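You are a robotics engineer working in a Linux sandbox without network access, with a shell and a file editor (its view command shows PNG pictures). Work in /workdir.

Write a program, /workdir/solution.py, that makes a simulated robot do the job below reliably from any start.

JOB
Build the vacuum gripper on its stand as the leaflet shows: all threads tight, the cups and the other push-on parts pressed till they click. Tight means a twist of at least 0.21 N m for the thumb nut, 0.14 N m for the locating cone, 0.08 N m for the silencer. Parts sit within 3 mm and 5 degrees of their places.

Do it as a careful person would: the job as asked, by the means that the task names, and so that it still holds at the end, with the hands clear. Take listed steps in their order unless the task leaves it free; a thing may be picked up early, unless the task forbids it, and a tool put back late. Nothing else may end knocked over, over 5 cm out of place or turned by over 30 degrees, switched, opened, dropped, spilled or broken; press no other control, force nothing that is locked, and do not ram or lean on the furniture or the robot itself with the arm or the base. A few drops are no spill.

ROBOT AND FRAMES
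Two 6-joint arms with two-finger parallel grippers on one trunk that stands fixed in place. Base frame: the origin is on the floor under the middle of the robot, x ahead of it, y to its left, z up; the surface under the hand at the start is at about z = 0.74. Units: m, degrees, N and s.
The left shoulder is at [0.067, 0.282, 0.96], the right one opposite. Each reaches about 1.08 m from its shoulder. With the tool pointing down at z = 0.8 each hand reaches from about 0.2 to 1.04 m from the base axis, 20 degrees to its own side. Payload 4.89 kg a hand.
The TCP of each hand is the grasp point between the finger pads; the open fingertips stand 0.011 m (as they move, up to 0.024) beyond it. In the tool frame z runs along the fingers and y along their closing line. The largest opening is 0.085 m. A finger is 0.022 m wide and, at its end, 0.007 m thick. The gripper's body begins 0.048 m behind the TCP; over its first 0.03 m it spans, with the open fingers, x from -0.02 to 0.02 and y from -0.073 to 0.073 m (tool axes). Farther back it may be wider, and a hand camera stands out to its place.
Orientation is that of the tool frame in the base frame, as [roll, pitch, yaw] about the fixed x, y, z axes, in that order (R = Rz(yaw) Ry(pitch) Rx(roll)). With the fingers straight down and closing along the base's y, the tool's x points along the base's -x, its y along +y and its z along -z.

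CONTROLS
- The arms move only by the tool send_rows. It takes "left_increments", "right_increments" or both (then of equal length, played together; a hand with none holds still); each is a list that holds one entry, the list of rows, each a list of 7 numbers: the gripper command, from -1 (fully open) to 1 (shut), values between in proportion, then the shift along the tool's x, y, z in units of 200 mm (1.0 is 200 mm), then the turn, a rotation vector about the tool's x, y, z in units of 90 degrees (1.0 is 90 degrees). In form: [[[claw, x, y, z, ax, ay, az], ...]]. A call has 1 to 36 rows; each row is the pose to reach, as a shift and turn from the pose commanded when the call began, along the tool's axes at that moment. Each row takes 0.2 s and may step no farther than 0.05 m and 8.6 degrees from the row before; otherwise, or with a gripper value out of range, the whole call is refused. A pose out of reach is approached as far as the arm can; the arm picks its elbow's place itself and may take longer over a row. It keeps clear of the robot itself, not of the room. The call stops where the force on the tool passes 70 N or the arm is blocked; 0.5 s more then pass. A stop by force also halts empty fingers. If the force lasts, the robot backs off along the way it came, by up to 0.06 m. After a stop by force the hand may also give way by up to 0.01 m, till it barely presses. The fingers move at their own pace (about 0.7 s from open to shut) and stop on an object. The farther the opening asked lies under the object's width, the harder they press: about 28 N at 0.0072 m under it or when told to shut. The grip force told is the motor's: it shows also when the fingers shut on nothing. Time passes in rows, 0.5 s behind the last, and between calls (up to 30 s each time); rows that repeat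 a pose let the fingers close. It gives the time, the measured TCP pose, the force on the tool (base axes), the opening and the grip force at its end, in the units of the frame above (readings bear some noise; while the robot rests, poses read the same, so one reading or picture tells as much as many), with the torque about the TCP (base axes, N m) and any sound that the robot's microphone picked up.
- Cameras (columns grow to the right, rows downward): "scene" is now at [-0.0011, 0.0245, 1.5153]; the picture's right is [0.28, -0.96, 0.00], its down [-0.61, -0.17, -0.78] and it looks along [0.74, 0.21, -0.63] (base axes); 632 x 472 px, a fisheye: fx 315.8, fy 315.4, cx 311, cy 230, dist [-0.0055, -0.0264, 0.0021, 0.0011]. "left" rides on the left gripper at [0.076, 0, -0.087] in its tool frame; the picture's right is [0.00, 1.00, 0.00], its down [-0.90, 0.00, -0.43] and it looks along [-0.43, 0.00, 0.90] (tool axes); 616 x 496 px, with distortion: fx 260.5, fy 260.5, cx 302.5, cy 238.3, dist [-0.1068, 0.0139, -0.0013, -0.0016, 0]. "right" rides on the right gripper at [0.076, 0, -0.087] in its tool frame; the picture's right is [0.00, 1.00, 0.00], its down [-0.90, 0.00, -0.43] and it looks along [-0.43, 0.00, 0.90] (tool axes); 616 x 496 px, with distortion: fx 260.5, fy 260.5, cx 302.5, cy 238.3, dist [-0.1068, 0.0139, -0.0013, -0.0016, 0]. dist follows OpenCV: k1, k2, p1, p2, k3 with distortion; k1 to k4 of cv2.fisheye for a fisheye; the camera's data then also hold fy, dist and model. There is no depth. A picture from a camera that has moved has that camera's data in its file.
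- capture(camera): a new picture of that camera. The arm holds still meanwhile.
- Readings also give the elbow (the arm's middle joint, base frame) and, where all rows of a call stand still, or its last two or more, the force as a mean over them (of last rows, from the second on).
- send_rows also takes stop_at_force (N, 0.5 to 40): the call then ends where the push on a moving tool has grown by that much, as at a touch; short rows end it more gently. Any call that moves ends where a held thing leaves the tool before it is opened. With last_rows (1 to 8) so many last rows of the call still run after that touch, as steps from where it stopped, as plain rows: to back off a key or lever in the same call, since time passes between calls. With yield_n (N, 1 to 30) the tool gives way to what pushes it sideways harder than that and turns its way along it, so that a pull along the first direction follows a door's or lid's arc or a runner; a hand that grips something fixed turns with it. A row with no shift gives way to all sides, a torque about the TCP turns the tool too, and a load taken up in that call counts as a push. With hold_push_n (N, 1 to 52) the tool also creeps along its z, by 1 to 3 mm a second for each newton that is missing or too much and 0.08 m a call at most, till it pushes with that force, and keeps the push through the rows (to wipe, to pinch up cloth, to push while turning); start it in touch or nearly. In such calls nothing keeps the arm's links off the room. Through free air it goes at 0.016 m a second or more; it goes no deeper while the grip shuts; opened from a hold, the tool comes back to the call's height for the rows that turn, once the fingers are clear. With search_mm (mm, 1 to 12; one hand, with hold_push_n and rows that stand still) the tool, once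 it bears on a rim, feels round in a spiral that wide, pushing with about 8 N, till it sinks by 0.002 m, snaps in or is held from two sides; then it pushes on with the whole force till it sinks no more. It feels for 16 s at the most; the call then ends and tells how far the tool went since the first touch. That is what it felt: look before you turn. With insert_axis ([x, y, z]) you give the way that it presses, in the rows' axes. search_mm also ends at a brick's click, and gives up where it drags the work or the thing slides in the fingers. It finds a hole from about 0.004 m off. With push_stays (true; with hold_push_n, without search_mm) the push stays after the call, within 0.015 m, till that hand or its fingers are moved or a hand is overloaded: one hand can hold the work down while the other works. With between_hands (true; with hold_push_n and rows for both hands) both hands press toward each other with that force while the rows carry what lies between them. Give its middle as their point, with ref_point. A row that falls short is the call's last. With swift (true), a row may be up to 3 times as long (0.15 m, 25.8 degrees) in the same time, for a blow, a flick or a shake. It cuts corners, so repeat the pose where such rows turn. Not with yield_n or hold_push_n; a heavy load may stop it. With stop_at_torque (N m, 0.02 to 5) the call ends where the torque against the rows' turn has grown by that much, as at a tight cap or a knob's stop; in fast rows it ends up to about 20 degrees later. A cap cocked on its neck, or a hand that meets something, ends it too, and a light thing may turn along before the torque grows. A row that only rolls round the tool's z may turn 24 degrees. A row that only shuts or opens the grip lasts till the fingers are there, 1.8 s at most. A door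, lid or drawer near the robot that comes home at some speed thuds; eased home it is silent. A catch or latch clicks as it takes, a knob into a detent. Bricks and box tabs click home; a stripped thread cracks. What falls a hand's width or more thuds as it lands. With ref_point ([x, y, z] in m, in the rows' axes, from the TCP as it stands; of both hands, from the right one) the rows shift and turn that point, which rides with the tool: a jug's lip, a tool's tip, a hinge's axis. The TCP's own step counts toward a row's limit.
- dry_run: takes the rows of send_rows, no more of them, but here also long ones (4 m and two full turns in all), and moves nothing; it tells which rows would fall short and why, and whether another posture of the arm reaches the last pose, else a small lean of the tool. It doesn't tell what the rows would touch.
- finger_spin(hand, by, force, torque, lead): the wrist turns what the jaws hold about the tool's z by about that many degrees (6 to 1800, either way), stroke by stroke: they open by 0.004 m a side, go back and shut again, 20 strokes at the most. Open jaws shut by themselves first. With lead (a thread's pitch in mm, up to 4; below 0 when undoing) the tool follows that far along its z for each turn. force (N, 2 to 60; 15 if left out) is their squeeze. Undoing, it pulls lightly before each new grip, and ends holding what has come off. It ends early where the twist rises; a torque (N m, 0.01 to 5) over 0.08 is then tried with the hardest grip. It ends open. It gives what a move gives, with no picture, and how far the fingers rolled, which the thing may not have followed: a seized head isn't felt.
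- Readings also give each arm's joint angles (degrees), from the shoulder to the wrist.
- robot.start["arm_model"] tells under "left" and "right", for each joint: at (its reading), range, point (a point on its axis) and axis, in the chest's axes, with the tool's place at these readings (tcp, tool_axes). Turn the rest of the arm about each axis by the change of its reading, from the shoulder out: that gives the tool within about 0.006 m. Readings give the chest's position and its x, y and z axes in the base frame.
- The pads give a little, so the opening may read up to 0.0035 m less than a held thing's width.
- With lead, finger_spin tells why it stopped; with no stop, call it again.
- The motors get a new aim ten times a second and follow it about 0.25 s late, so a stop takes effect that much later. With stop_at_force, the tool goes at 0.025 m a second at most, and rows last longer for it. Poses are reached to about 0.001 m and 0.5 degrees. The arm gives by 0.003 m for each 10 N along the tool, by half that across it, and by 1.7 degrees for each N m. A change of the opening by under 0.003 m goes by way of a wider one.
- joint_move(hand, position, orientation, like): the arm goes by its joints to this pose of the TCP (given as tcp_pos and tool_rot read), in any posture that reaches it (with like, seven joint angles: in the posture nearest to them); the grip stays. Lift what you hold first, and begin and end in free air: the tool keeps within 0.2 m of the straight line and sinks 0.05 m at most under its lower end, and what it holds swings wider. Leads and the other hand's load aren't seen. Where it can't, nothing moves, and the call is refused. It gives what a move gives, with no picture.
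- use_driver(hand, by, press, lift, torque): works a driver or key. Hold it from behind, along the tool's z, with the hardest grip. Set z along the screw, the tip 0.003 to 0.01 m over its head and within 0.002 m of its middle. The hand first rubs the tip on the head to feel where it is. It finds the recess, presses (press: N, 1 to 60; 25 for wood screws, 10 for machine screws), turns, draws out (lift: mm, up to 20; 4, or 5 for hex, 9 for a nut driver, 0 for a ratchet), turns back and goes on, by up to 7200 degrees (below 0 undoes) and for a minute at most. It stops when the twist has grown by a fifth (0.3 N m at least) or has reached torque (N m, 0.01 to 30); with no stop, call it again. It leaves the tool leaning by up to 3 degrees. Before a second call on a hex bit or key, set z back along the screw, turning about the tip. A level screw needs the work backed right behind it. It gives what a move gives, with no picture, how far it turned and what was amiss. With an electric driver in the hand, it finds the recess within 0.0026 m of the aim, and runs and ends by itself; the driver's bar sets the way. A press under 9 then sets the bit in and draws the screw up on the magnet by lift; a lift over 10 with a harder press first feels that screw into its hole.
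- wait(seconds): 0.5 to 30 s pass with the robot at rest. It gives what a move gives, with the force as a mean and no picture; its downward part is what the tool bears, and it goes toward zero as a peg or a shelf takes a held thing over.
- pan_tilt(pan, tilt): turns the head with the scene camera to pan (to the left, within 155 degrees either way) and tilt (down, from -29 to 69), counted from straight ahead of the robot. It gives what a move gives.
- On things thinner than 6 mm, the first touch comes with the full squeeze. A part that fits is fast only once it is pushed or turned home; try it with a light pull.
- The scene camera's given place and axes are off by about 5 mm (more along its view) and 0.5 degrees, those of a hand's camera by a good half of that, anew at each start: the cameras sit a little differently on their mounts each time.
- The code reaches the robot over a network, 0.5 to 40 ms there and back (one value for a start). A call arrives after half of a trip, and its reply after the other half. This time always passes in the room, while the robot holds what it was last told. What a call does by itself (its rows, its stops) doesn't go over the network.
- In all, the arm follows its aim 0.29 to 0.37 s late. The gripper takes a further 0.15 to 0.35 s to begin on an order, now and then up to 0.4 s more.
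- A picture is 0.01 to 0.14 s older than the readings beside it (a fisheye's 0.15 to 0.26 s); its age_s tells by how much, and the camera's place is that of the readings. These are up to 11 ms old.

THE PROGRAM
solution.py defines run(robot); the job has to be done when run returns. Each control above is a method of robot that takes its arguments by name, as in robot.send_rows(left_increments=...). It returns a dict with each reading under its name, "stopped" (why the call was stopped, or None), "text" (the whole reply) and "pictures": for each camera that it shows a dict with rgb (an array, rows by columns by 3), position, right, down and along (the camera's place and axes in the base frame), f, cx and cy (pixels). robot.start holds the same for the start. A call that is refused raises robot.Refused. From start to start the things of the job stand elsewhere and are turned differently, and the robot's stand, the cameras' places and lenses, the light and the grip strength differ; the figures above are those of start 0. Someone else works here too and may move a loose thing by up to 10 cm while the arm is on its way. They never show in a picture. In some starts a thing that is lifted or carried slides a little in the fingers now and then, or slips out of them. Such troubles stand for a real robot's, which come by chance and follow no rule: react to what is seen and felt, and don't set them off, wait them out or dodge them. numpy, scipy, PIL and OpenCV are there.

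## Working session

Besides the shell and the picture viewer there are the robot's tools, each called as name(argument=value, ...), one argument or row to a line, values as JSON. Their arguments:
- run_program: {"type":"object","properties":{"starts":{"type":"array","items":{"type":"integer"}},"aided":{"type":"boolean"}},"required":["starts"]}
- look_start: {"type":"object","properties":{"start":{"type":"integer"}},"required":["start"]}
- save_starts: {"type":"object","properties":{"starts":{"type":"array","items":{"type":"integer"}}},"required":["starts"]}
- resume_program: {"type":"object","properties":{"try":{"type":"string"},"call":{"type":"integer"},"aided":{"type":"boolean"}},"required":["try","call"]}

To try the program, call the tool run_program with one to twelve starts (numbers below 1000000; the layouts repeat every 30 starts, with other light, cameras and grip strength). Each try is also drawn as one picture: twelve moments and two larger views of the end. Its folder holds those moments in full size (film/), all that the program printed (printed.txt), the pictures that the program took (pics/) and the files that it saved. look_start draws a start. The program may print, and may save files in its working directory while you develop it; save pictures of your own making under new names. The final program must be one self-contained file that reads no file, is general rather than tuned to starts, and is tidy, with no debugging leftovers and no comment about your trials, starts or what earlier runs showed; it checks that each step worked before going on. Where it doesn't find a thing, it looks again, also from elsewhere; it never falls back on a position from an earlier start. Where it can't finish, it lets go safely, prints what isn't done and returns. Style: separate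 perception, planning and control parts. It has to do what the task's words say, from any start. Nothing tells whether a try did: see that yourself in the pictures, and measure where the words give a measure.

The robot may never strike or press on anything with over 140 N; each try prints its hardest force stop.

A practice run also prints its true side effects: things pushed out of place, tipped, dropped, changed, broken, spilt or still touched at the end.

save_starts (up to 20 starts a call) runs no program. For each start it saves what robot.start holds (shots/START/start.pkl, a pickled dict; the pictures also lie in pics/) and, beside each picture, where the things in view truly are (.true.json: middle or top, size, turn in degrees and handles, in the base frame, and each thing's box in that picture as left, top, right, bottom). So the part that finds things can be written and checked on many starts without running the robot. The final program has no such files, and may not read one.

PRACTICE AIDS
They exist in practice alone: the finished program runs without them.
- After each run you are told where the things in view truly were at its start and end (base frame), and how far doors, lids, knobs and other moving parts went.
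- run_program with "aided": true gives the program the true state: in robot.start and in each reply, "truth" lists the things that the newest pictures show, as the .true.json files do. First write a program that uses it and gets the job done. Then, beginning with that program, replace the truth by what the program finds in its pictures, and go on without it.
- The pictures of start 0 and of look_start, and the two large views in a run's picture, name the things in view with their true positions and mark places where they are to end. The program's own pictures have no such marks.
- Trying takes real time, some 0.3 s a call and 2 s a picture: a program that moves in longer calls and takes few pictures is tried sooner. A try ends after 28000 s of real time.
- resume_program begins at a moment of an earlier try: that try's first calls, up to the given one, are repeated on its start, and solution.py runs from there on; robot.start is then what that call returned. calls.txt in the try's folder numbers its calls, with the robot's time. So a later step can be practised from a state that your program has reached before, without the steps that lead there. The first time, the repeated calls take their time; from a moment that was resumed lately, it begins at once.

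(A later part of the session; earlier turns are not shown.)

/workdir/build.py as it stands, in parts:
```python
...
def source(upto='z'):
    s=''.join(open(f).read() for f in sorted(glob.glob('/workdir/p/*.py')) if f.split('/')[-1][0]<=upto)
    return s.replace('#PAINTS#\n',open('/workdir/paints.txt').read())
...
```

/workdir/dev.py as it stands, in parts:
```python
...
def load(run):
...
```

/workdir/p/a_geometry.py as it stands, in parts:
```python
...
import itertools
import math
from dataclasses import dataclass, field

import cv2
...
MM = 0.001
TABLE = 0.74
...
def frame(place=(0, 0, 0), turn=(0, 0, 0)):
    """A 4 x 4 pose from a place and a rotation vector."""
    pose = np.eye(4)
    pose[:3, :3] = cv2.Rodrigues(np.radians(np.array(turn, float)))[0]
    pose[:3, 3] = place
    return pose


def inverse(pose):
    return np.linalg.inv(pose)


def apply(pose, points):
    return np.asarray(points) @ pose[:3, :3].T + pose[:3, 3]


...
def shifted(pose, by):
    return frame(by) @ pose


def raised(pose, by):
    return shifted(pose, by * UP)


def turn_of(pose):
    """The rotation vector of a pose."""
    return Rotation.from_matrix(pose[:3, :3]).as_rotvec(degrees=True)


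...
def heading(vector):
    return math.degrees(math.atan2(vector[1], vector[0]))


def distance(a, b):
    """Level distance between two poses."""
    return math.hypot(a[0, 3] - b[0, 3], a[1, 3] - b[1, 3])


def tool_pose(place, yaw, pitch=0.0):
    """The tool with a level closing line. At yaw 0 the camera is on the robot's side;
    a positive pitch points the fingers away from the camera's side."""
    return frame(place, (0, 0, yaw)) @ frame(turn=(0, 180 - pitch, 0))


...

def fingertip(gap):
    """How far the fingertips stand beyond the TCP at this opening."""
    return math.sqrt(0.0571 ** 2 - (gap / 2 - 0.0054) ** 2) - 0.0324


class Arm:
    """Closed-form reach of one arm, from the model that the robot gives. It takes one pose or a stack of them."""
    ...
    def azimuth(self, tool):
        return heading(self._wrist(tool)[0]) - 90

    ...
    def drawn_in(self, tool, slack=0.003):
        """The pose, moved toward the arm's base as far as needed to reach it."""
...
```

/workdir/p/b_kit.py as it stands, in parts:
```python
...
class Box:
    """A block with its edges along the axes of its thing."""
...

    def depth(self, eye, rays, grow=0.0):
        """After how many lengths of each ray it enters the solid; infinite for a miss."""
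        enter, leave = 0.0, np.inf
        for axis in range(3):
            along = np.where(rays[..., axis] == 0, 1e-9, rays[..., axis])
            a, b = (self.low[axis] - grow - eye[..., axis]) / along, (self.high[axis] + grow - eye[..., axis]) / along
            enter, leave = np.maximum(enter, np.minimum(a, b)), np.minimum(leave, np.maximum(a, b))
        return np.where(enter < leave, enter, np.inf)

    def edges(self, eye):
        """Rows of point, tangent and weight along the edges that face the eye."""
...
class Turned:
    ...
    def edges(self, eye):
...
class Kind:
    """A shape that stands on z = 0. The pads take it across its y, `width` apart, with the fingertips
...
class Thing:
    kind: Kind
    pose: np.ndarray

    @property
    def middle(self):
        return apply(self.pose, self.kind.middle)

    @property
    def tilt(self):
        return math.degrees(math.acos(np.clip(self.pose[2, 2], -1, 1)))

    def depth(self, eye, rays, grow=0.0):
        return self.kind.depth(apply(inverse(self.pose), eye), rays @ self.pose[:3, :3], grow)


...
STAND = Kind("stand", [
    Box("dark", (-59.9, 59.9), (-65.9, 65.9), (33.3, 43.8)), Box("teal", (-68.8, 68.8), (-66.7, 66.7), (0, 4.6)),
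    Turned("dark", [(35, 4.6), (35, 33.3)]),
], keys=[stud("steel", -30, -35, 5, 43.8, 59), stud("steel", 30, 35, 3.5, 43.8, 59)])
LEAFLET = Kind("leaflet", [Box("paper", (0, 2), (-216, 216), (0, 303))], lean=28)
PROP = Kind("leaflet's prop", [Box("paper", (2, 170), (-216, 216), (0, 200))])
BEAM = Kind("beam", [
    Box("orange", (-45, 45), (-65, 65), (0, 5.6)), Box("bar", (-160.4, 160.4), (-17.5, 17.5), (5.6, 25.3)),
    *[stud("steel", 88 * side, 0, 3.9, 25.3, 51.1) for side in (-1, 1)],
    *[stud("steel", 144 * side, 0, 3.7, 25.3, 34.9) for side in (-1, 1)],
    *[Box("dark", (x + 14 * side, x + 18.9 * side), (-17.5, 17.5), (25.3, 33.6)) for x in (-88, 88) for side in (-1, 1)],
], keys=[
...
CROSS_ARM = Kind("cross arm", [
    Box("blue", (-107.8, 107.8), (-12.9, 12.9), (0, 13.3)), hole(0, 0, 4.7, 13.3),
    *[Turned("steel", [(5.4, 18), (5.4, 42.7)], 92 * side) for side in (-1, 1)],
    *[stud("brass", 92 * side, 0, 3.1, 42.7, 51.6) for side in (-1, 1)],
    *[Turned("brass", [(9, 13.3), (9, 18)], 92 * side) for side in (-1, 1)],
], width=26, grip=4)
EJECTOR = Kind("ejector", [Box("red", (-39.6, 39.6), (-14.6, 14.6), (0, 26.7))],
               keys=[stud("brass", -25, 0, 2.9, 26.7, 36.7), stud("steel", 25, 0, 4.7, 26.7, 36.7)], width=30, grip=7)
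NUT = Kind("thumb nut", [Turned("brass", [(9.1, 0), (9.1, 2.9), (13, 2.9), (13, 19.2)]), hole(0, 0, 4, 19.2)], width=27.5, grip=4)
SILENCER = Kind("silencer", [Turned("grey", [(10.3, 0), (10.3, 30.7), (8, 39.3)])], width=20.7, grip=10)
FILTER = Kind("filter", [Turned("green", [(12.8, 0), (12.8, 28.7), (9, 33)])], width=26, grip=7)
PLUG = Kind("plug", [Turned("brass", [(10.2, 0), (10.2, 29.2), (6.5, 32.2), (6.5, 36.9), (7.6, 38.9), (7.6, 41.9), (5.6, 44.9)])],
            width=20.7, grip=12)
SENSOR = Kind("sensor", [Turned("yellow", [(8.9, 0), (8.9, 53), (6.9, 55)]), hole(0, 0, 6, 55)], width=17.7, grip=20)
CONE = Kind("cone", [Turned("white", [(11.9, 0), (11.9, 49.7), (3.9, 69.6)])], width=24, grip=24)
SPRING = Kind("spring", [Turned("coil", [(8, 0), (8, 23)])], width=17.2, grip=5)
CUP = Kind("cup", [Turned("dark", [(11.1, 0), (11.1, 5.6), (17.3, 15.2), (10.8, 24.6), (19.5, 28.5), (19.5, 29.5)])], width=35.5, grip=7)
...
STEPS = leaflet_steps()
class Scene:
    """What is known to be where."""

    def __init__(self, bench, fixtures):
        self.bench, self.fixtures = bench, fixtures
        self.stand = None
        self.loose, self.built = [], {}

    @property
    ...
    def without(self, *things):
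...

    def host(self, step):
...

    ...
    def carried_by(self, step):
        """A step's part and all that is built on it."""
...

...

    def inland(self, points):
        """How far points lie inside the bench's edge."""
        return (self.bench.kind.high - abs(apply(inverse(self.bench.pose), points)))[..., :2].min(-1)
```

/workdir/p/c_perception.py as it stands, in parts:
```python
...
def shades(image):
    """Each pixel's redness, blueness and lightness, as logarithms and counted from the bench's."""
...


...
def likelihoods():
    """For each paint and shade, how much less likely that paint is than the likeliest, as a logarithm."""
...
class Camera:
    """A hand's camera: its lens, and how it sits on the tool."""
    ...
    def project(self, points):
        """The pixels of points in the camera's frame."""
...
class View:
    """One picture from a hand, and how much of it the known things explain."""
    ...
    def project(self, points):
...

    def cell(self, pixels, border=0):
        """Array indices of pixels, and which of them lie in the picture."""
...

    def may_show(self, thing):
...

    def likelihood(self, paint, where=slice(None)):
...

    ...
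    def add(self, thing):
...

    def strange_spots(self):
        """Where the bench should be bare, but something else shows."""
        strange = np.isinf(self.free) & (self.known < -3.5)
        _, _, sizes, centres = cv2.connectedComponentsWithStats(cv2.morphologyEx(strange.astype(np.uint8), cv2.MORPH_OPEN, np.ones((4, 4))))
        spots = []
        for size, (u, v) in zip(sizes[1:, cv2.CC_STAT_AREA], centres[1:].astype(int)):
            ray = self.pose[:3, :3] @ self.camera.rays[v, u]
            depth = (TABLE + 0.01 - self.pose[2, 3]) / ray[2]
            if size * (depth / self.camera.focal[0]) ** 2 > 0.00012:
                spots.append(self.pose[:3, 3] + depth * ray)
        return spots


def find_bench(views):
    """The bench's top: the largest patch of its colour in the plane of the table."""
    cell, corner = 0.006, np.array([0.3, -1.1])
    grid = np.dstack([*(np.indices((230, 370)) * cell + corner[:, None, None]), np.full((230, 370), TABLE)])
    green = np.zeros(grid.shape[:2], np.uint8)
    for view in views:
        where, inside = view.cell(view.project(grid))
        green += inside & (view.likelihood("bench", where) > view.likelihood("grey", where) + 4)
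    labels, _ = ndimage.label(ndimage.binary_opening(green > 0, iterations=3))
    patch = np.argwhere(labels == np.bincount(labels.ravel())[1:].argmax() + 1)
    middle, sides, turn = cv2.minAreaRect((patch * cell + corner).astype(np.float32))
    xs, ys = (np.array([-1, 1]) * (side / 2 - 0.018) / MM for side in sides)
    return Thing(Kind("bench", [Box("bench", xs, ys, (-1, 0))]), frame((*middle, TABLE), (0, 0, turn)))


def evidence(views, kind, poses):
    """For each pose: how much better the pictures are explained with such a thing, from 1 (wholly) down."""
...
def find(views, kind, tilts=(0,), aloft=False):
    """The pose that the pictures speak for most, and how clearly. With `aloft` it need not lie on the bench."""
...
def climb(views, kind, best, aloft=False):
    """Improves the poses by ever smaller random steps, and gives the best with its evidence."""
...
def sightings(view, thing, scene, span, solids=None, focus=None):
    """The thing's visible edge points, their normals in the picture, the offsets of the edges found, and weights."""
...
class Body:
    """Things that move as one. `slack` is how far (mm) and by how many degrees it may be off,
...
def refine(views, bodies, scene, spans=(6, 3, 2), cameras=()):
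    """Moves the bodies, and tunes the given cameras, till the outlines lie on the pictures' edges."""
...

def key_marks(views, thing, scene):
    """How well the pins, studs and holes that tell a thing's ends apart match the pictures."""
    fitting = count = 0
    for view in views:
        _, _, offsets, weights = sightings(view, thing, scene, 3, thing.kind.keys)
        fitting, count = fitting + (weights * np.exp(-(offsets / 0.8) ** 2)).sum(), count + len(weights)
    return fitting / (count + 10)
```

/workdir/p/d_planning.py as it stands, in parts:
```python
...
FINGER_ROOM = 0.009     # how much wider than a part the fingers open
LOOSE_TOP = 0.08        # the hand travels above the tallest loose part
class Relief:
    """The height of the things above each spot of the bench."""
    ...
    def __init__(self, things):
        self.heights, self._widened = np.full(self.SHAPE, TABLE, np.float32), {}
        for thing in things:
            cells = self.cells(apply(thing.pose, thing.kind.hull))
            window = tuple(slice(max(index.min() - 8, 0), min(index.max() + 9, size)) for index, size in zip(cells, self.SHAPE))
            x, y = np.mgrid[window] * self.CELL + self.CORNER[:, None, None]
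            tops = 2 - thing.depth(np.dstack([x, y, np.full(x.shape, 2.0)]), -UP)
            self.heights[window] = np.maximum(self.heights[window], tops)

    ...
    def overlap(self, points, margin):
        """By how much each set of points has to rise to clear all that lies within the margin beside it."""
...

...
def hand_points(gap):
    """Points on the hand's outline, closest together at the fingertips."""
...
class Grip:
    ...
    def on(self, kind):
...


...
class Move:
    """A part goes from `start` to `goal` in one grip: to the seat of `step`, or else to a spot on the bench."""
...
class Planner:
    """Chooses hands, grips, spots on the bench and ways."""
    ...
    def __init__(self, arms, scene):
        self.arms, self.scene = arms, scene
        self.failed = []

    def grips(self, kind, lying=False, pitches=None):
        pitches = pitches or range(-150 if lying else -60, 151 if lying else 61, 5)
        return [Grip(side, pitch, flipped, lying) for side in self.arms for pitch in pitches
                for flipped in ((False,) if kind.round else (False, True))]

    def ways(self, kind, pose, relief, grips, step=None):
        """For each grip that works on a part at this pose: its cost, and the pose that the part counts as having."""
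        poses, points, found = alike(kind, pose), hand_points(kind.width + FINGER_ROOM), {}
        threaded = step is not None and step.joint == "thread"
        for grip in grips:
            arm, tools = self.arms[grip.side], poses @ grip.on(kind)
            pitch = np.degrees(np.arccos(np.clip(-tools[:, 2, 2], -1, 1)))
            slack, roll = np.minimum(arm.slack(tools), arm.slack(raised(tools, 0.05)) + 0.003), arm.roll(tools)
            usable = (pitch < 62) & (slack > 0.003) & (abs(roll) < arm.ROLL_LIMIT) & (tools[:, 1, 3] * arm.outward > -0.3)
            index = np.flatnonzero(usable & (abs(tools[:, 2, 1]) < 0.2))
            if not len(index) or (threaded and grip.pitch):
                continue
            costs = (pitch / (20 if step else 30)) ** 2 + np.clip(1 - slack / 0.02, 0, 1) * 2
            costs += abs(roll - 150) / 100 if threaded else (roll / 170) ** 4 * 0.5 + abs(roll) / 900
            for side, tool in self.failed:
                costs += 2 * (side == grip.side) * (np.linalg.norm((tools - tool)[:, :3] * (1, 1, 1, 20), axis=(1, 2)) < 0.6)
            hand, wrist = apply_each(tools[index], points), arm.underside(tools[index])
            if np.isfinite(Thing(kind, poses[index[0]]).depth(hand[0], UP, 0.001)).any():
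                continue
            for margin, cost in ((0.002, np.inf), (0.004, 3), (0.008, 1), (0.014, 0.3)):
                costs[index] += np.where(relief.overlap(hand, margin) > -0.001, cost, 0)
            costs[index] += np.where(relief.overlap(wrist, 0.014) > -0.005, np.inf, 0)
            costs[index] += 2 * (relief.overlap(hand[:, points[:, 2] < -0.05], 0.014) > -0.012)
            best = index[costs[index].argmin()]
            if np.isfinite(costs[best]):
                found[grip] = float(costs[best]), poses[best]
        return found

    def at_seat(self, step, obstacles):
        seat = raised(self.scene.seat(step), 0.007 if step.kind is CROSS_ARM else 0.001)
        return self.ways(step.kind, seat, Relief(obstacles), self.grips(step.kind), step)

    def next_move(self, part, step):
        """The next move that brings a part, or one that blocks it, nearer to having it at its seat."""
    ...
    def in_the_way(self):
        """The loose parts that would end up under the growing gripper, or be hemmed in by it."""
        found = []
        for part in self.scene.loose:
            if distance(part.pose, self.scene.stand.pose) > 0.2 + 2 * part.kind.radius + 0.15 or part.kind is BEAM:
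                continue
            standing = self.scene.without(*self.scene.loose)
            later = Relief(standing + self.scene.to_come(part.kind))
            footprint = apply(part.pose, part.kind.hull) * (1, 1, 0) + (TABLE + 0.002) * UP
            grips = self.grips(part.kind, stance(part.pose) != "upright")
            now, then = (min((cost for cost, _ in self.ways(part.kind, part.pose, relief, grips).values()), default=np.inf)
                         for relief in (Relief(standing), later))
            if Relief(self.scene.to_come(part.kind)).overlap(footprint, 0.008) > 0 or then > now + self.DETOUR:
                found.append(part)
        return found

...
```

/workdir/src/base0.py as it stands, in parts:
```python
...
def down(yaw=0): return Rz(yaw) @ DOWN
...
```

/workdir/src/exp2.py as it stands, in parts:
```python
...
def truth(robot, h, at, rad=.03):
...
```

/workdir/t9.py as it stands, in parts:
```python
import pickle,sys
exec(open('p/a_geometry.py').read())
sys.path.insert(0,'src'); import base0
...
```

```bash
cd /workdir; cat runs/015_start0/printed.txt | tail -n +18 | cut -c1-330; echo; cat runs/014_start0/printed.txt | cut -c1-330 | tail -n 30
```

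```text
   T vacuum ejector [0.854, 0.049, 0.83] -90.0 1 [0.811, 0.85]
spin t 593.7 p [854.6  74.3 881.3] d [-1.2 -0.9  6.8] yaw 179.9 f [ 0.  -0.1  1. ] m [ 0.03  0.01 -0.01] gap 0.0316 0.2 ['fingers rolled: 720.0', 'strokes: 6']
   T gripper beam [0.855, 0.05, 0.811] -90.0 0 [0.785, 0.837]
   T vacuum ejector [0.854, 0.049, 0.831] -90.0 0 [0.812, 0.85]
spin t 630.6 p [853.   74.8 881.2] d [-2.8 -0.4  6.7] yaw -178.9 f [ 0.1 -0.5 -1.1] m [0.   0.   0.01] gap 0.0316 0.1 ['fingers rolled: 351.0', 'strokes: 5', 'stopped: the twist at the wrist rose to the torque asked for']
   T gripper beam [0.855, 0.05, 0.811] -91.0 0 [0.785, 0.837]
   T vacuum ejector [0.855, 0.05, 0.831] -90.0 0 [0.812, 0.85]
   T gripper beam [0.855, 0.05, 0.811] -91.0 0 [0.785, 0.837]
   T vacuum ejector [0.855, 0.05, 0.831] -90.0 0 [0.812, 0.85]
grip t 647.5 p [659.9  49.1 774.4] d [-0.1 -0.3 -0.1] yaw -179.8 f [-0.1 -0.1 -0.2] m [-0.04  0.03  0.  ] gap 0.0207 28.1 
hover t 653.6 p [905.   68.1 858.1] d [ 0.1  0.3 32.7] yaw 179.7 f [-2.2 -0.7  7.8] m [-0.04  0.04 -0.02] gap 0.0 18.2 ['stops so far: 1, the hardest at 79 N', 'stopped in row 1 (left hand): the force on the tool passed its limit at 79 N (the readings are from after the stop); the commanded pose is now the measured one']
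insert t 654.7 p [906.1  68.7 858.2] d [ 1.2  0.9 32.8] yaw 179.7 f [-0.3 -0.4  2.5] m [-0.01 -0.01 -0.02] gap 0.0 22.5 ['stops so far: 1, the hardest at 79 N', 'stopped in row 3 (left hand): F; ']
search t 672.0 p [902.7  67.4 856.9] d [-2.2 -0.4 31.5] yaw 179.7 f [-0.9  1.5  7.3] m [ 0.02  0.08 -0.03] gap 0.0 22.7 ['the left tool went since the first touch: [-0.003, -0.0005, -0.0011]', 'stops so far: 1, the hardest at 79 N']
push5 t 673.6 p [903.1  66.9 857.2] d [-1.8 -0.9 31.8] yaw 179.7 f [-0.1  0.9  4.2] m [0.03 0.01 0.  ] gap 0.0 22.3 ['stops so far: 1, the hardest at 79 N']
push10 t 675.3 p [902.8  67.2 856.9] d [-2.1 -0.6 31.5] yaw 179.7 f [-2.2  2.5 10.8] m [0.1  0.05 0.01] gap 0.0 18.1 ['stops so far: 1, the hardest at 79 N']
push15 t 677.0 p [902.7  67.4 856.8] d [-2.2 -0.4 31.4] yaw 179.7 f [-2.9  0.4 14.5] m [ 0.02  0.14 -0.04] gap 0.0 18.4 ['stops so far: 1, the hardest at 79 N']
push20 t 678.7 p [902.5  67.3 856.8] d [-2.4 -0.5 31.4] yaw 179.7 f [-3.2  0.4 20.8] m [0.02 0.16 0.  ] gap 0.0 18.4 ['stops so far: 1, the hardest at 79 N']
push25 t 680.4 p [902.7  67.3 856.7] d [-2.2 -0.5 31.3] yaw 179.7 f [-3.2  1.2 24.5] m [0.03 0.14 0.04] gap 0.0 17.7 ['stops so far: 1, the hardest at 79 N']
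push30 t 682.1 p [902.7  67.  856.7] d [-2.2 -0.8 31.3] yaw 179.7 f [-3.2  0.9 29.7] m [ 0.03  0.14 -0.02] gap 0.0 18.0 ['stops so far: 1, the hardest at 79 N']
grip t 707.1 p [659.5 -21.  785.2] d [0.3 0.  0.6] yaw 179.9 f [-0.2 -0.3  0.1] m [0.   0.02 0.03] gap 0.0177 27.6 ['stops so far: 1, the hardest at 79 N']
hover t 712.3 p [804.9  32.7 850.1] d [-0.   0.1 13.9] yaw -179.6 f [-0.9  1.1 -0.3] m [-0.01  0.01  0.03] gap 0.0177 27.1 ['stops so far: 1, the hardest at 79 N']
insert t 714.7 p [805.7  32.5 836.2] d [ 0.8 -0.1  0. ] yaw -179.6 f [ 0.2 -1.8 -2.2] m [-0.05 -0.03 -0.03] gap 0.0177 27.4 ['heard: snap', 'stops so far: 1, the hardest at 79 N', 'stopped in row 9 (right hand): F; ']
push5 t 716.4 p [805.6  32.5 836.2] d [ 0.7 -0.1  0. ] yaw -179.6 f [-0.3 -4.8  4.8] m [-0.1   0.03 -0.04] gap 0.0177 27.8 ['stops so far: 1, the hardest at 79 N']
push10 t 718.1 p [805.6  32.5 836.2] d [ 0.7 -0.1  0. ] yaw -179.6 f [-1.5 -3.7  9.4] m [-0.09  0.09 -0.03] gap 0.0177 27.7 ['stops so far: 1, the hardest at 79 N']
push15 t 719.8 p [805.6  32.5 836.2] d [ 0.7 -0.1  0. ] yaw -179.6 f [-3.1 -6.3 13.6] m [-0.14  0.08 -0.01] gap 0.0177 28.1 ['stops so far: 1, the hardest at 79 N']
push20 t 721.5 p [805.6  32.5 836.1] d [ 0.7 -0.1 -0.1] yaw -179.6 f [-4.9 -5.6 19.1] m [-0.12  0.16  0.  ] gap 0.0177 27.9 ['stops so far: 1, the hardest at 79 N']
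push25 t 723.1 p [805.6  32.5 836.1] d [ 0.7 -0.1 -0.1] yaw -179.6 f [-5.4 -7.1 24.9] m [-0.17  0.16  0.04] gap 0.0177 27.7 ['stops so far: 1, the hardest at 79 N']
push30 t 724.8 p [805.6  32.5 836.1] d [ 0.7 -0.1 -0.1] yaw -179.6 f [-7.4 -7.8 29.4] m [-0.16  0.18  0.03] gap 0.0177 27.9 ['stops so far: 1, the hardest at 79 N']
grip t 744.3 p [ 969.4 -398.   771.8] d [ 0.4 -0.2 -0. ] yaw 179.9 f [0.1 0.2 0.9] m [ 0.02  0.01 -0.01] gap 0.026 27.7 ['stops so far: 1, the hardest at 79 N']
hover t 751.4 p [850.8  25.5 883.2] d [ 0.   0.3 13.4] yaw 179.9 f [ 0.4 -0.3 -0.2] m [ 0.02 -0.01 -0.01] gap 0.026 27.6 ['stops so far: 1, the hardest at 79 N']
insert t 753.9 p [850.1  25.4 864.9] d [-0.7  0.2 -4.9] yaw 179.9 f [ 0.   0.4 -1.2] m [-0.04 -0.01  0.01] gap 0.026 27.8 ['stops so far: 1, the hardest at 79 N']
push5 t 755.6 p [849.7  24.7 854.4] d [ -1.1  -0.5 -15.4] yaw 179.9 f [-0.5 -0.6 -0.9] m [ 0.01 -0.01 -0.04] gap 0.026 27.8 ['stops so far: 1, the hardest at 79 N']
push10 t 757.3 p [849.6  24.9 852.5] d [ -1.2  -0.3 -17.3] yaw 179.9 f [-2.7 -1.1  8.7] m [-0.02 -0.04  0.02] gap 0.026 27.7 ['stops so far: 1, the hardest at 79 N']
push15 t 759.0 p [850.7  25.1 842.7] d [ -0.1  -0.1 -27.1] yaw 179.9 f [ 1.   0.6 13.8] m [-0.1   0.02  0.01] gap 0.026 27.8 ['stops so far: 1, the hardest at 79 N']
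push20 t 760.6 p [850.7  25.1 842.6] d [ -0.1  -0.1 -27.2] yaw 179.9 f [-1.8 -1.  19.5] m [-0.14  0.    0.03] gap 0.026 28.1 ['stops so far: 1, the hardest at 79 N']
push25 t 762.3 p [850.7  25.1 842.5] d [ -0.1  -0.1 -27.3] yaw 179.9 f [-2.6 -1.2 24.2] m [-0.06  0.01  0.03] gap 0.026 27.0 ['stops so far: 1, the hardest at 79 N']
push30 t 764.0 p [850.7  25.2 842.3] d [ -0.1  -0.  -27.5] yaw 179.8 f [-3.3 -2.9 29.3] m [-0.12 -0.02  0.01] gap 0.026 27.7 ['stops so far: 1, the hardest at 79 N']
   T gripper beam [0.855, 0.05, 0.811] -90.0 0 [0.785, 0.837]
grip t 783.3 p [ 657.8 -160.5  770.5] d [-0.7 -0.5 -0.1] yaw -179.9 f [ 0.1  0.2 -0.2] m [0. 0. 0.] gap 0.0173 27.8 ['stops so far: 1, the hardest at 79 N']
hover t 791.8 p [762.1 -37.1 894.9] d [ 0.8 -0.1 34.4] yaw -179.7 f [ 0.4 -0.1  0. ] m [-0.01 -0.01  0.  ] gap 0.0168 27.9 ['stops so far: 1, the hardest at 79 N']
insert t 796.5 p [762.6 -37.3 861.2] d [ 1.3 -0.3  0.7] yaw -179.7 f [ 0.5 -0.1  0.1] m [0.02 0.   0.01] gap 0.0168 27.5 ['stops so far: 1, the hardest at 79 N', 'stopped in row 20 (right hand): F; ']
   T coil spring [0.753, -0.054, 0.752] -11.0 0 [0.74, 0.764]
   T coil spring [0.763, -0.037, 0.843] 9.0 0 [0.831, 0.855]
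grip t 815.2 p [ 645.3 -359.6  770.5] d [ 0.1 -0.3 -0.8] yaw -179.8 f [ 0.2 -1.1  0. ] m [-0.01  0.01  0.  ] gap 0.0351 28.2 ['stops so far: 1, the hardest at 79 N']
hover t 824.6 p [762.7 -37.2 898.5] d [ 0.6 -0.2 14. ] yaw -179.9 f [-0.1  0.1 -0.2] m [-0.01 -0.02  0.01] gap 0.0351 27.6 ['stops so far: 1, the hardest at 79 N']
insert t 826.9 p [762.3 -37.4 887.4] d [ 0.2 -0.4  2.9] yaw -179.9 f [-0.1  0.7 -1.3] m [ 0.02  0.04 -0.03] gap 0.0351 27.8 ['heard: snap', 'stops so far: 1, the hardest at 79 N', 'stopped in row 9 (right hand): F; ']
push5 t 828.6 p [762.2 -37.3 887.4] d [ 0.1 -0.3  2.9] yaw -179.9 f [-2.7 -0.1  5.6] m [0.2  0.09 0.02] gap 0.0351 28.2 ['stops so far: 1, the hardest at 79 N']
push10 t 830.3 p [762.2 -37.4 887.3] d [ 0.1 -0.4  2.8] yaw -179.9 f [-1.2 -1.5  9.1] m [0.22 0.14 0.01] gap 0.0351 27.6 ['stops so far: 1, the hardest at 79 N']
push15 t 832.0 p [762.3 -37.7 887.1] d [ 0.2 -0.7  2.6] yaw -179.9 f [-2.9 -3.3 14.6] m [0.24 0.16 0.02] gap 0.0351 27.7 ['stops so far: 1, the hardest at 79 N']
push20 t 833.7 p [762.3 -38.  886.7] d [ 0.2 -1.   2.2] yaw -180.0 f [-3.4 -5.  18.4] m [ 0.22  0.2  -0.04] gap 0.0351 28.0 ['stops so far: 1, the hardest at 79 N']
push25 t 835.4 p [762.4 -38.7 886.1] d [ 0.3 -1.7  1.6] yaw -180.0 f [-4.4 -8.6 23.8] m [ 0.23  0.19 -0.07] gap 0.0351 27.8 ['stops so far: 1, the hardest at 79 N']
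push30 t 837.1 p [762.6 -39.7 885.1] d [ 0.5 -2.7  0.6] yaw -180.0 f [-6.5 -8.9 30.2] m [ 0.19  0.11 -0.05] gap 0.0354 28.1 ['stops so far: 1, the hardest at 79 N']
   T coil spring [0.753, -0.054, 0.752] -11.0 0 [0.74, 0.764]
   T coil spring [0.763, -0.036, 0.843] 9.0 0 [0.831, 0.855]
   T bellows cup [0.763, -0.037, 0.87] -124.0 0 [0.855, 0.885]
grip t 855.5 p [ 992.7 -225.1  771.6] d [-0.5 -0.1  0.5] yaw -179.9 f [0.  0.6 0.1] m [-0.02 -0.05 -0.01] gap 0.0362 28.2 ['stops so far: 1, the hardest at 79 N']
hover t 860.7 p [935.9 -38.4 899.9] d [ 0.2  0.2 14.3] yaw 179.9 f [ 0.   0.6 -0.5] m [ 0.01  0.   -0.01] gap 0.0362 27.9 ['stops so far: 1, the hardest at 79 N']
insert t 863.1 p [936.5 -38.4 887.8] d [0.8 0.2 2.2] yaw -179.9 f [0.4 0.3 1.3] m [ 0.03 -0.02  0.  ] gap 0.0362 27.7 ['stops so far: 1, the hardest at 79 N', 'stopped in row 10 (right hand): F; ']
push5 t 864.8 p [936.4 -38.6 886.8] d [ 0.7 -0.   1.2] yaw -179.9 f [-1.  -2.   3.5] m [-0.09 -0.03  0.01] gap 0.0362 27.6 ['heard: snap', 'stops so far: 1, the hardest at 79 N']
push10 t 866.5 p [936.5 -38.9 886.5] d [ 0.8 -0.3  0.9] yaw -180.0 f [-0.9 -3.2 10.3] m [0.07 0.02 0.04] gap 0.0362 27.7 ['stops so far: 1, the hardest at 79 N']
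push15 t 868.2 p [936.8 -38.9 886.1] d [ 1.1 -0.3  0.5] yaw 179.9 f [-1.3 -3.8 14.9] m [0.17 0.   0.01] gap 0.0362 27.5 ['stops so far: 1, the hardest at 79 N']
push20 t 869.9 p [937.1 -39.5 885.4] d [ 1.4 -0.9 -0.2] yaw 179.8 f [-2.8 -6.5 19.2] m [ 0.19 -0.02  0.02] gap 0.0362 28.8 ['stops so far: 1, the hardest at 79 N']
push25 t 871.6 p [937.1 -39.6 885.1] d [ 1.4 -1.  -0.5] yaw 179.8 f [-4.2 -6.8 24.2] m [ 0.11 -0.12 -0.02] gap 0.0362 27.8 ['stops so far: 1, the hardest at 79 N']
push30 t 873.3 p [937.3 -40.5 884.3] d [ 1.6 -1.9 -1.3] yaw 179.7 f [-4.2 -7.9 28.3] m [ 0.11 -0.13 -0.05] gap 0.0366 27.3 ['stops so far: 1, the hardest at 79 N']
   T bellows cup [0.948, -0.038, 0.87] -47.0 0 [0.855, 0.885]
grip t 891.9 p [ 824.5 -390.5  789.9] d [-0.7  0.3  0.6] yaw 180.0 f [-0.2 -0.2 -0.6] m [-0.03 -0.01  0.02] gap 0.0239 27.5 ['stops so far: 1, the hardest at 79 N']
hover t 898.8 p [852.6 -93.9 874.9] d [-0.2 -0.1 14. ] yaw -180.0 f [-0.4  1.  -0.5] m [0.01 0.03 0.01] gap 0.0239 27.2 ['stops so far: 1, the hardest at 79 N']
insert t 900.8 p [853.1 -93.1 867.4] d [0.3 0.7 6.5] yaw -180.0 f [0.3 0.4 1. ] m [0.01 0.   0.04] gap 0.0239 27.6 ['stops so far: 1, the hardest at 79 N', 'stopped in row 7 (right hand): F; ']
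   T locating cone [0.854, -0.093, 0.852] 2.0 0 [0.817, 0.887]
spin t 922.3 p [854.2 -93.4 863.6] d [1.4 0.4 2.7] yaw -139.8 f [ 0.5  0.8 -0.9] m [-0.02  0.01  0.02] gap 0.0003 22.1 ['stops so far: 1, the hardest at 79 N', 'fingers rolled: 140.0', 'strokes: 2', 'stopped: the grip shut on nothing']

   T gripper beam [0.855, 0.05, 0.811] -90.0 0 [0.785, 0.837]
grip t 181.5 p [818.8 396.9 767.9] d [ 0.   0.3 -0.3] yaw -179.3 f [-0.6 -0.9 -0.5] m [-0.01 -0.28 -0.04] gap 0.0262 27.8 
hover t 191.8 p [852.8 -35.6 870. ] d [-2.2  2.1 32.1] yaw 180.0 f [-1.2 -1.2  2.4] m [-0.03  0.02 -0.04] gap 0.0262 28.3 ['left hand out of reach, approached as far as the arm can: row 1 (row 1: joint 3 at its end (1 is at the shoulder); short by 0.004 m and 0.0 degrees)']
insert t 192.9 p [853.3 -35.3 870. ] d [-1.7  2.4 32.1] yaw 180.0 f [-0.2 -0.1 -0.6] m [-0.02  0.04 -0.01] gap 0.0262 28.2 ['stopped in row 3 (left hand): F; ']
search t 198.3 p [854.4 -40.1 862.9] d [-0.6 -2.4 25. ] yaw 179.9 f [0.  1.3 0.6] m [ 0.02  0.02 -0.04] gap 0.0262 28.2 ['the left tool went since the first touch: [0.001, -0.0034, -0.0063]', 'stopped in row 8 (left hand): it sank and bears again, or is held from two sides; the commanded pose is now the measured one']
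   T cross arm [0.855, -0.038, 0.837] -91.0 0 [0.811, 0.864]
grip t 215.4 p [879.1 475.7 768.8] d [-1.   0.4  0.6] yaw -169.4 f [-0.4  0.6  0.7] m [ 0.1  -0.26  0.03] gap 0.0261 27.0 
hover t 224.9 p [853.3 137.8 869. ] d [-0.8 -0.3 30.2] yaw 179.7 f [ 0.4  0.1 -2.3] m [ 0.02 -0.02 -0.02] gap 0.0261 27.7 
insert t 227.4 p [853.7 138.2 855. ] d [-0.4  0.1 16.2] yaw 179.7 f [-0.1  0.6 -2.7] m [0.01 0.03 0.03] gap 0.0261 27.8 ['stopped in row 10 (left hand): F; ']
search t 231.7 p [854.  138.8 842.6] d [-0.1  0.7  3.8] yaw 179.7 f [ 1.2  0.4 -2. ] m [-0.02 -0.05 -0.01] gap 0.0261 27.5 ['the left tool went since the first touch: [0.0006, 0.0006, -0.0111]', 'stopped in row 8 (left hand): it sank and bears again, or is held from two sides; the commanded pose is now the measured one']
   T cross arm [0.854, 0.139, 0.837] 90.0 0 [0.811, 0.864]
grip t 253.7 p [ 763.4 -369.9  768.7] d [-0.3  0.4  0.6] yaw 180.0 f [-0.2  0.4  0.1] m [ 0.01 -0.01  0.03] gap 0.0274 27.8 
hover t 260.7 p [854.9 -37.5 868.5] d [ 0.2  0.2 16.3] yaw 180.0 f [ 0.4 -0.3 -0.7] m [0.02 0.03 0.01] gap 0.0274 28.2 
insert t 262.2 p [854.8 -37.6 862.6] d [ 0.1  0.1 10.4] yaw 180.0 f [-0.3 -0.9 -0.2] m [-0.05 -0.03 -0.02] gap 0.0274 28.0 ['stopped in row 5 (right hand): F; ']
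   T cross arm [0.855, -0.038, 0.837] -90.0 0 [0.811, 0.864]
   T thumb nut [0.855, -0.038, 0.842] -78.0 0 [0.832, 0.852]
spin t 314.9 p [854.7 -37.6 861.4] d [0.  0.1 9.2] yaw -179.5 f [ 0.1 -0.5  0.1] m [-0.02  0.02  0.01] gap 0.0417 0.1 ['fingers rolled: 720.0', 'strokes: 6']
   T cross arm [0.855, -0.038, 0.837] -90.0 0 [0.811, 0.864]
   T thumb nut [0.855, -0.038, 0.84] -77.0 0 [0.83, 0.85]
spin t 368.7 p [854.6 -38.  860.2] d [-0.1 -0.3  8. ] yaw -179.0 f [ 0.3 -0.7 -0.2] m [-0.01  0.01  0.  ] gap 0.0417 0.0 ['fingers rolled: 720.0', 'strokes: 6']
   T cross arm [0.855, -0.038, 0.837] -90.0 0 [0.811, 0.864]
   T thumb nut [0.854, -0.038, 0.837] -76.0 0 [0.827, 0.847]
spin t 422.6 p [854.1 -38.1 858.4] d [-0.6 -0.4  6.2] yaw -179.0 f [-0.5  0.3  0. ] m [-0.03 -0.01 -0.01] gap 0.0417 0.2 ['fingers rolled: 720.0', 'strokes: 6']
   T cross arm [0.855, -0.038, 0.837] -90.0 0 [0.811, 0.864]
   T thumb nut [0.854, -0.038, 0.835] -76.0 0 [0.825, 0.845]
spin t 435.7 p [853.7 -38.2 858.6] d [-1.  -0.5  6.4] yaw 160.5 f [ 0.4 -0.9  0.8] m [-0.01 -0.02  0.02] gap 0.0417 0.0 ['fingers rolled: 8.0', 'strokes: 2', 'stopped: the twist at the wrist rose to the torque asked for']
   T cross arm [0.854, -0.038, 0.837] -91.0 0 [0.811, 0.864]
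   T thumb nut [0.854, -0.038, 0.835] -96.0 0 [0.825, 0.845]
   T cross arm [0.854, -0.038, 0.837] -91.0 0 [0.811, 0.864]
   T thumb nut [0.854, -0.038, 0.835] -96.0 0 [0.825, 0.845]
```

View /workdir/start0/pics/000_scene.png

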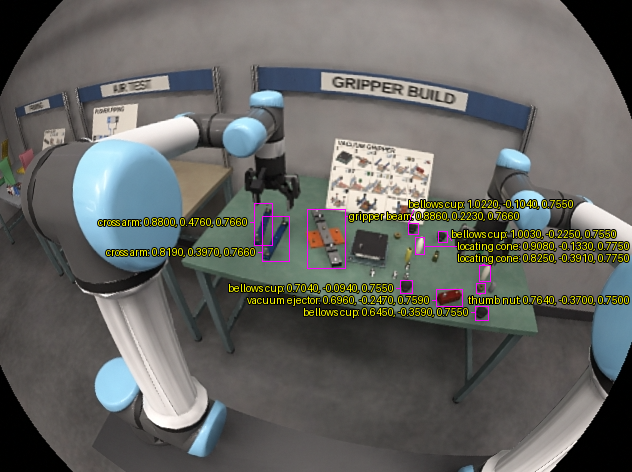

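```bash
cd /workdir; ls runs/019_start32/pics | head -8; head -5 runs/019_start32/calls.txt; du -sh runs; df -h /workdir | tail -1; grep -rhoE "'(stopped|heard)[^']*'" runs/*/printed.txt | sed -E 's/[0-9]+/N/g' | sort | uniq -c | sort -rn | head -20; python - <<'E'
import pickle
D=pickle.load(open('runs/019_start32/survey.pkl','rb'))
print(D['shots'][3]['truth'][:2])
E
free -m
```

```text
000_left.json
000_left.png
000_right.json
000_right.png
000_scene.json
000_scene.png
005_left.json
005_left.png
1 3.3 s send_rows
2 5.3 s send_rows
3 7.8 s send_rows
4 7.8 s capture
5 9.7 s send_rows
541M	runs
/dev/vda        252G  2.1G   80G   3% /
     14 'stopped in row N (left hand): F; '
     13 'stopped in row N (right hand): F; '
      9 'stopped in row N (left hand): it sank and bears again, or is held from two sides; the commanded pose is now the measured one'
      4 'stopped'
      4 'heard: snap'
      2 'stopped: the twist at the wrist rose to the torque asked for'
      1 'stopped: the jaws are shut, and hold nothing'
      1 'stopped: the grip shut on nothing'
      1 'stopped in row N (right hand): it sank and bears again, or is held from two sides; the commanded pose is now the measured one'
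      1 'stopped in row N (left hand): the force on the tool passed its limit at N N (the readings are from after the stop); the commanded pose is now the measured one'
      1 'heard: pop'
[{'name': 'gripper beam', 'centre': [0.853, 0.17, 0.766], 'size': [0.324, 0.13, 0.052], 'yaw': -21.0, 'tilt': 0, 'foot_top_z': [0.74, 0.792]}, {'name': 'cross arm', 'centre': [0.755, 0.357, 0.766], 'size': [0.026, 0.216, 0.053], 'yaw': 75.0, 'tilt': 0, 'foot_top_z': [0.74, 0.793]}]
               total        used        free      shared  buff/cache   available
Mem:            3991         258        3808          13          97        3733
Swap:              0           0           0
```

```bash
cd /workdir; python - <<'E'
import re
s=open('p/a_geometry.py').read()
s=s.replace("import math\n","import math\nimport re\n")
s=s.replace('''def fingertip(gap):''','''def line(start, goal, step, turn=8.0):
    """Poses from start to goal, no farther apart than the step and the turn."""
    change = inverse(start) @ goal
    shift, rotation = change[:3, 3], turn_of(change)
    count = max(1, math.ceil(np.linalg.norm(shift) / step), math.ceil(np.linalg.norm(rotation) / turn))
    return [start @ frame(shift * share, rotation * share) for share in np.arange(1, count + 1) / count]


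def fingertip(gap):''')
open('p/a_geometry.py','w').write(s)

s=open('p/b_kit.py').read()
s=s.replace('''    def __init__(self, bench, fixtures):
        self.bench, self.fixtures = bench, fixtures
        self.stand = None
        self.loose, self.built = [], {}
''','''    def __init__(self):
        self.bench = self.stand = None
        self.fixtures, self.loose, self.built = [], [], {}
''')
s=s.replace('''    def depth(self, eye, rays, grow=0.0):
        return self.kind.depth(apply(inverse(self.pose), eye)''','''    @property
    def hull(self):
        return apply(self.pose, self.kind.hull)

    def depth(self, eye, rays, grow=0.0):
        return self.kind.depth(apply(inverse(self.pose), eye)''')
open('p/b_kit.py','w').write(s)

s=open('p/c_perception.py').read()
s=s.replace("green += inside & (view","green += inside & (np.linalg.norm(grid - view.pose[:3, 3], axis=2) < 0.6) & (view")
i=s.index("    def strange_spots"); j=s.index("def find_bench")
s=s[:i]+'''    def shows_bench_for(self, thing):
        """Whether the bare bench shows where the thing should be."""
        points, _, paints = thing.kind.samples
        where, inside = self.cell(self.project(apply(thing.pose, points)))
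        bare = self.likelihood("bench", where) > likelihoods()[paints, self.shades[where]] + 3
        return self.may_show(thing) and (inside & bare).mean() > 0.6


'''+s[j:]
i=s.index("def key_marks")
s=s[:i]+'''def match(views, thing, scene, solids=None):
    """How well a thing's outline, or that of some of its solids, lies on the pictures' edges."""
    fitting = count = 0
    for view in filter(lambda view: view.may_show(thing), views):
        _, _, offsets, weights = sightings(view, thing, scene, 3, solids)
        fitting, count = fitting + (weights * np.exp(-(offsets / 0.8) ** 2)).sum(), count + len(weights)
    return fitting / (count + 10)


def explain(views, scene, things):
    for view in views:
        view.explain(scene.bench, things)


def settle_ends(views, thing, scene):
    """Turns a thing end for end if its pins, studs and holes match better so."""
    other = Thing(thing.kind, thing.pose @ frame(turn=(0, 0, 180)))
    thing.pose = max(thing, other, key=lambda one: match(views, one, [one, *scene.without(thing)], thing.kind.keys)).pose


def find_fixtures(views, scene):
    """Finds the bench, the leaflet and the stand; tells whether all are there."""
    scene.bench = find_bench(views)
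    explain(views, scene, [])
    pose, clearness = find(views, LEAFLET)
    if clearness < 0.05:
        return False
    leaflet = Thing(LEAFLET, pose)
    refine(views, [Body([leaflet], (30, 30, 0, 0, 0, 5))], [leaflet], (16, 10, 6, 3))
    scene.fixtures = [leaflet, Thing(PROP, frame(leaflet.pose[:3, 3], (0, 0, heading(leaflet.pose[:, 1]) - 90)))]
    explain(views, scene, scene.fixtures)
    pose, clearness = find(views, STAND)
    scene.stand = Thing(STAND, pose) if clearness > 0.25 else None
    return scene.stand is not None


def orient_stand(views, scene):
    """The stand is nearly square: tries its four turns, with a leaning to the one that the leaflet draws."""
    stands = [Thing(STAND, scene.stand.pose @ frame(turn=(0, 0, turn))) for turn in range(0, 360, 90)]
    for stand in stands:
        refine(views, [Body([stand], (5, 5, 0, 0, 0, 3))], [stand, *scene.without(scene.stand)], (6, 4, 3))
    scene.stand = max(stands, key=lambda stand: match(views, stand, [stand], STAND.keys) - 0.03 * stand.pose[1, 0])


def track_assembly(views, scene, step=None):
    """Follows the beam, which has play on its pins, and then the part that carries a step's seat."""
    if STEPS[0] in scene.built:
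        refine(views, [Body(scene.carried_by(STEPS[0]), (0.7, 0.7, 0, 0, 0, 1), scene.seat(STEPS[0]))], scene.things, (8, 5, 3))
    if step and step.host:
        slack = (0.4, 0.4, 0, 0, 0, 1.5 if step.host.kind is CROSS_ARM else 0.3)
        body = Body(scene.carried_by(step.host), slack, scene.seat(step.host), scene.seat(step)[:3, 3])
        refine(views, [body], scene.things, (6 if step.host.kind is CROSS_ARM else 3, 3, 2))


def track_loose(views, scene, part):
    """Finds a part exactly, near where it was; tells whether it is there."""
    explain(views, scene, scene.without(part))
    pose, clearness = climb(views, part.kind, part.pose[None])
    if clearness < 0.25:
        return False
    if part.kind is SPRING or distance(pose, part.pose) > 0.002 + 0.03 * part.kind.radius:
        part.pose = pose
    refine(views, [Body([part], (1.5, 1.5, 0, 0, 0, 2))], scene.things, (3, 2) if part.kind is SPRING else (5, 3, 2))
    return True


def track_height(views, scene, part, shifts, slack, pivot=None):
    """Finds a part that may be higher or lower than believed, by one of the shifts."""
    rest, tries = scene.without(part), [Thing(part.kind, raised(part.pose, shift)) for shift in shifts]
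    merits = [match(views, thing, [thing, *rest]) - 0.7 * abs(shift) for thing, shift in zip(tries, shifts)]
    part.pose = tries[np.argmax(merits)].pose
    refine(views, [Body([part], slack, pivot)], [part, *rest], (3, 2))
    return max(merits)


def take_stock(views, scene, cameras=()):
    """Checks the parts that are known and looks for all others. Gives the kinds of those that are still missing."""
    track_assembly(views, scene)
    explain(views, scene, [*scene.fixtures, scene.stand])

    def accept(thing, present):
        for view in views if present else ():
            view.add(thing)
        return present

    for step in [step for step in STEPS if step in scene.built]:
        part = scene.built[step]
        if not accept(part, step.host in (None, *scene.built) and evidence(views, part.kind, part.pose[None])[0] > -0.1):
            del scene.built[step]
    scene.loose = [part for part in scene.loose if accept(part, evidence(views, part.kind, part.pose[None])[0] > 0.35)]
    for kinds in ((BEAM, CROSS_ARM, EJECTOR), (CONE, SENSOR, FILTER, PLUG, NUT, CUP, SILENCER, SPRING)):
        for kind in [kind for kind in kinds for _ in range(scene.lacking().count(kind))]:
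            pose, clearness = find(views, kind)
            if clearness > 0.4 and scene.inland(pose[:3, 3]) > -0.01:
                scene.loose.append(Thing(kind, pose))
                accept(scene.loose[-1], True)
        large = [scene.stand, *(part for part in scene.loose if not part.kind.round)]
        if BEAM in kinds:
            refine(views, [Body([thing], (5, 5, 0, 0, 0, 3)) for thing in large], scene.things, (10, 7, 4, 3), cameras)
            explain(views, scene, scene.things)
    refine(views, [Body([thing], (1, 1, 0, 0, 0, 1)) for thing in [scene.stand, *scene.loose]], scene.things, (4, 3, 2), cameras)
    for part in scene.loose:
        if part.kind.keys:
            settle_ends(views, part, scene)
    return scene.lacking()
'''
open('p/c_perception.py','w').write(s)

s=open('p/b_kit.py').read()
s=s.replace('''    def inland(self, points):''','''    def lacking(self):
        """The kinds of the parts whose whereabouts are not known."""
        kinds = [step.kind for step in STEPS if step not in self.built]
        for part in self.loose:
            kinds.remove(part.kind)
        return kinds

    def inland(self, points):''')
open('p/b_kit.py','w').write(s)

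s=open('p/d_planning.py').read()
s=s.replace("apply(thing.pose, thing.kind.hull)","thing.hull").replace("apply(part.pose, part.kind.hull)","part.hull")
s=s.replace('''        self.failed = []

''','''        self.failed = []
        self.site_clear = False

    def parking(self, side):
        return tool_pose((0.45, 0.6 * self.arms[side].outward, 1.05), 0)

    def viewpoints(self, side, attempt):
        """Poses from which one hand sees its half of the bench; other ones at each attempt."""
        arm = self.arms[side]
        if attempt == 0:
            return ([tool_pose((0.76, y * arm.outward, 0.97), 0) for y in (0.55, 0.33, 0.11)]
                    + [tool_pose((0.95, y * arm.outward, 0.96), 0, 18) for y in (0.11, 0.33, 0.55)])
        places = [(0.68, 0.6), (0.68, 0.35), (0.68, 0.1), (0.86, 0.0), (0.88, 0.25), (0.88, 0.5)]
        poses = [tool_pose((x, y * arm.outward, 0.98), 0) for x, y in places]
        return [tool_pose(pose[:3, 3], arm.azimuth(pose) + 120 * (-1) ** attempt) for pose in poses]

    def round_about(self, side, place, height, turns=(-135, -45, 45, 135)):
        """Poses from which one hand sees a place from all sides."""
        arm, pose = self.arms[side], tool_pose((*place[:2], height), 0)
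        return [arm.drawn_in(tool_pose(pose[:3, 3], arm.azimuth(pose) + turn * arm.outward), 0.01) for turn in turns]

    def move_for(self, step):
        """What to move next, so that a step gets done."""
        blockers = [] if self.site_clear else self.in_the_way()
        move = next(filter(None, itertools.chain(map(self.aside, blockers), map(self.unblock, blockers))), None)
        self.site_clear = move is None
        parts = sorted((part for part in self.scene.loose if part.kind is step.kind), key=lambda part: distance(part.pose, self.scene.seat(step)))
        return move or next(filter(None, (self.next_move(part, step) for part in parts)), None)

    def move_in_place(self, step):
        """A grip on a part that is on its seat already."""
        part = self.scene.built[step]
        ways = self.at_seat(step, self.scene.without(part))
        grip = min(ways, key=lambda grip: ways[grip][0], default=None)
        return grip and Move(part, grip, shifted(ways[grip][1], part.pose[:3, 3] - ways[grip][1][:3, 3]), ways[grip][1], 0, step)

    def headroom(self, tool, gap, part):
        """How far the hand can sink from this pose before its fingers meet anything but the part."""
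        return -Relief(self.scene.without(part)).overlap(apply(tool, hand_points(round(gap, 3))), 0.002)

''')
open('p/d_planning.py','w').write(s)
E
cat > p/e_control.py <<'E'


# ======================================================================================
# Control
# ======================================================================================

class Mishap(Exception):
    """Something did not go as planned."""


class Hand:
    """Moves one hand, and keeps what it feels and hears.

    Rows count from the commanded pose, which no reading tells: `aim` estimates it and `doubt` is its variance.
    `part` is the thing in the fingers and `hold` its pose in the tool's frame."""

    def __init__(self, robot, side):
        self.robot, self.side, self.arm = robot, side, Arm(robot.start, side)
        self.claw, self.heard = -1.0, []
        self.part = self.hold = None
        self._read(robot.start)
        self.aim, self.doubt = self.tool, 1.0
        self.camera = Camera(robot.start["pictures"][side], self.tool)

    def _read(self, reply):
        self.tool = frame(reply[f"{self.side}_tcp_pos"])
        self.tool[:3, :3] = Rotation.from_euler("xyz", reply[f"{self.side}_tool_rot"], degrees=True).as_matrix()
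        self.gap, self.force = reply[f"{self.side}_finger_gap"], np.array(reply[f"{self.side}_ft_force"])
        self.twist = -np.dot(reply[f"{self.side}_moment"], self.tool[:3, 2])
        self.stopped = reply["stopped"] or ""
        self.heard += re.findall(r"\w+", " ".join(re.findall(r"heard: (.*)", reply["text"])))

    def _call(self, control, aim=None, **arguments):
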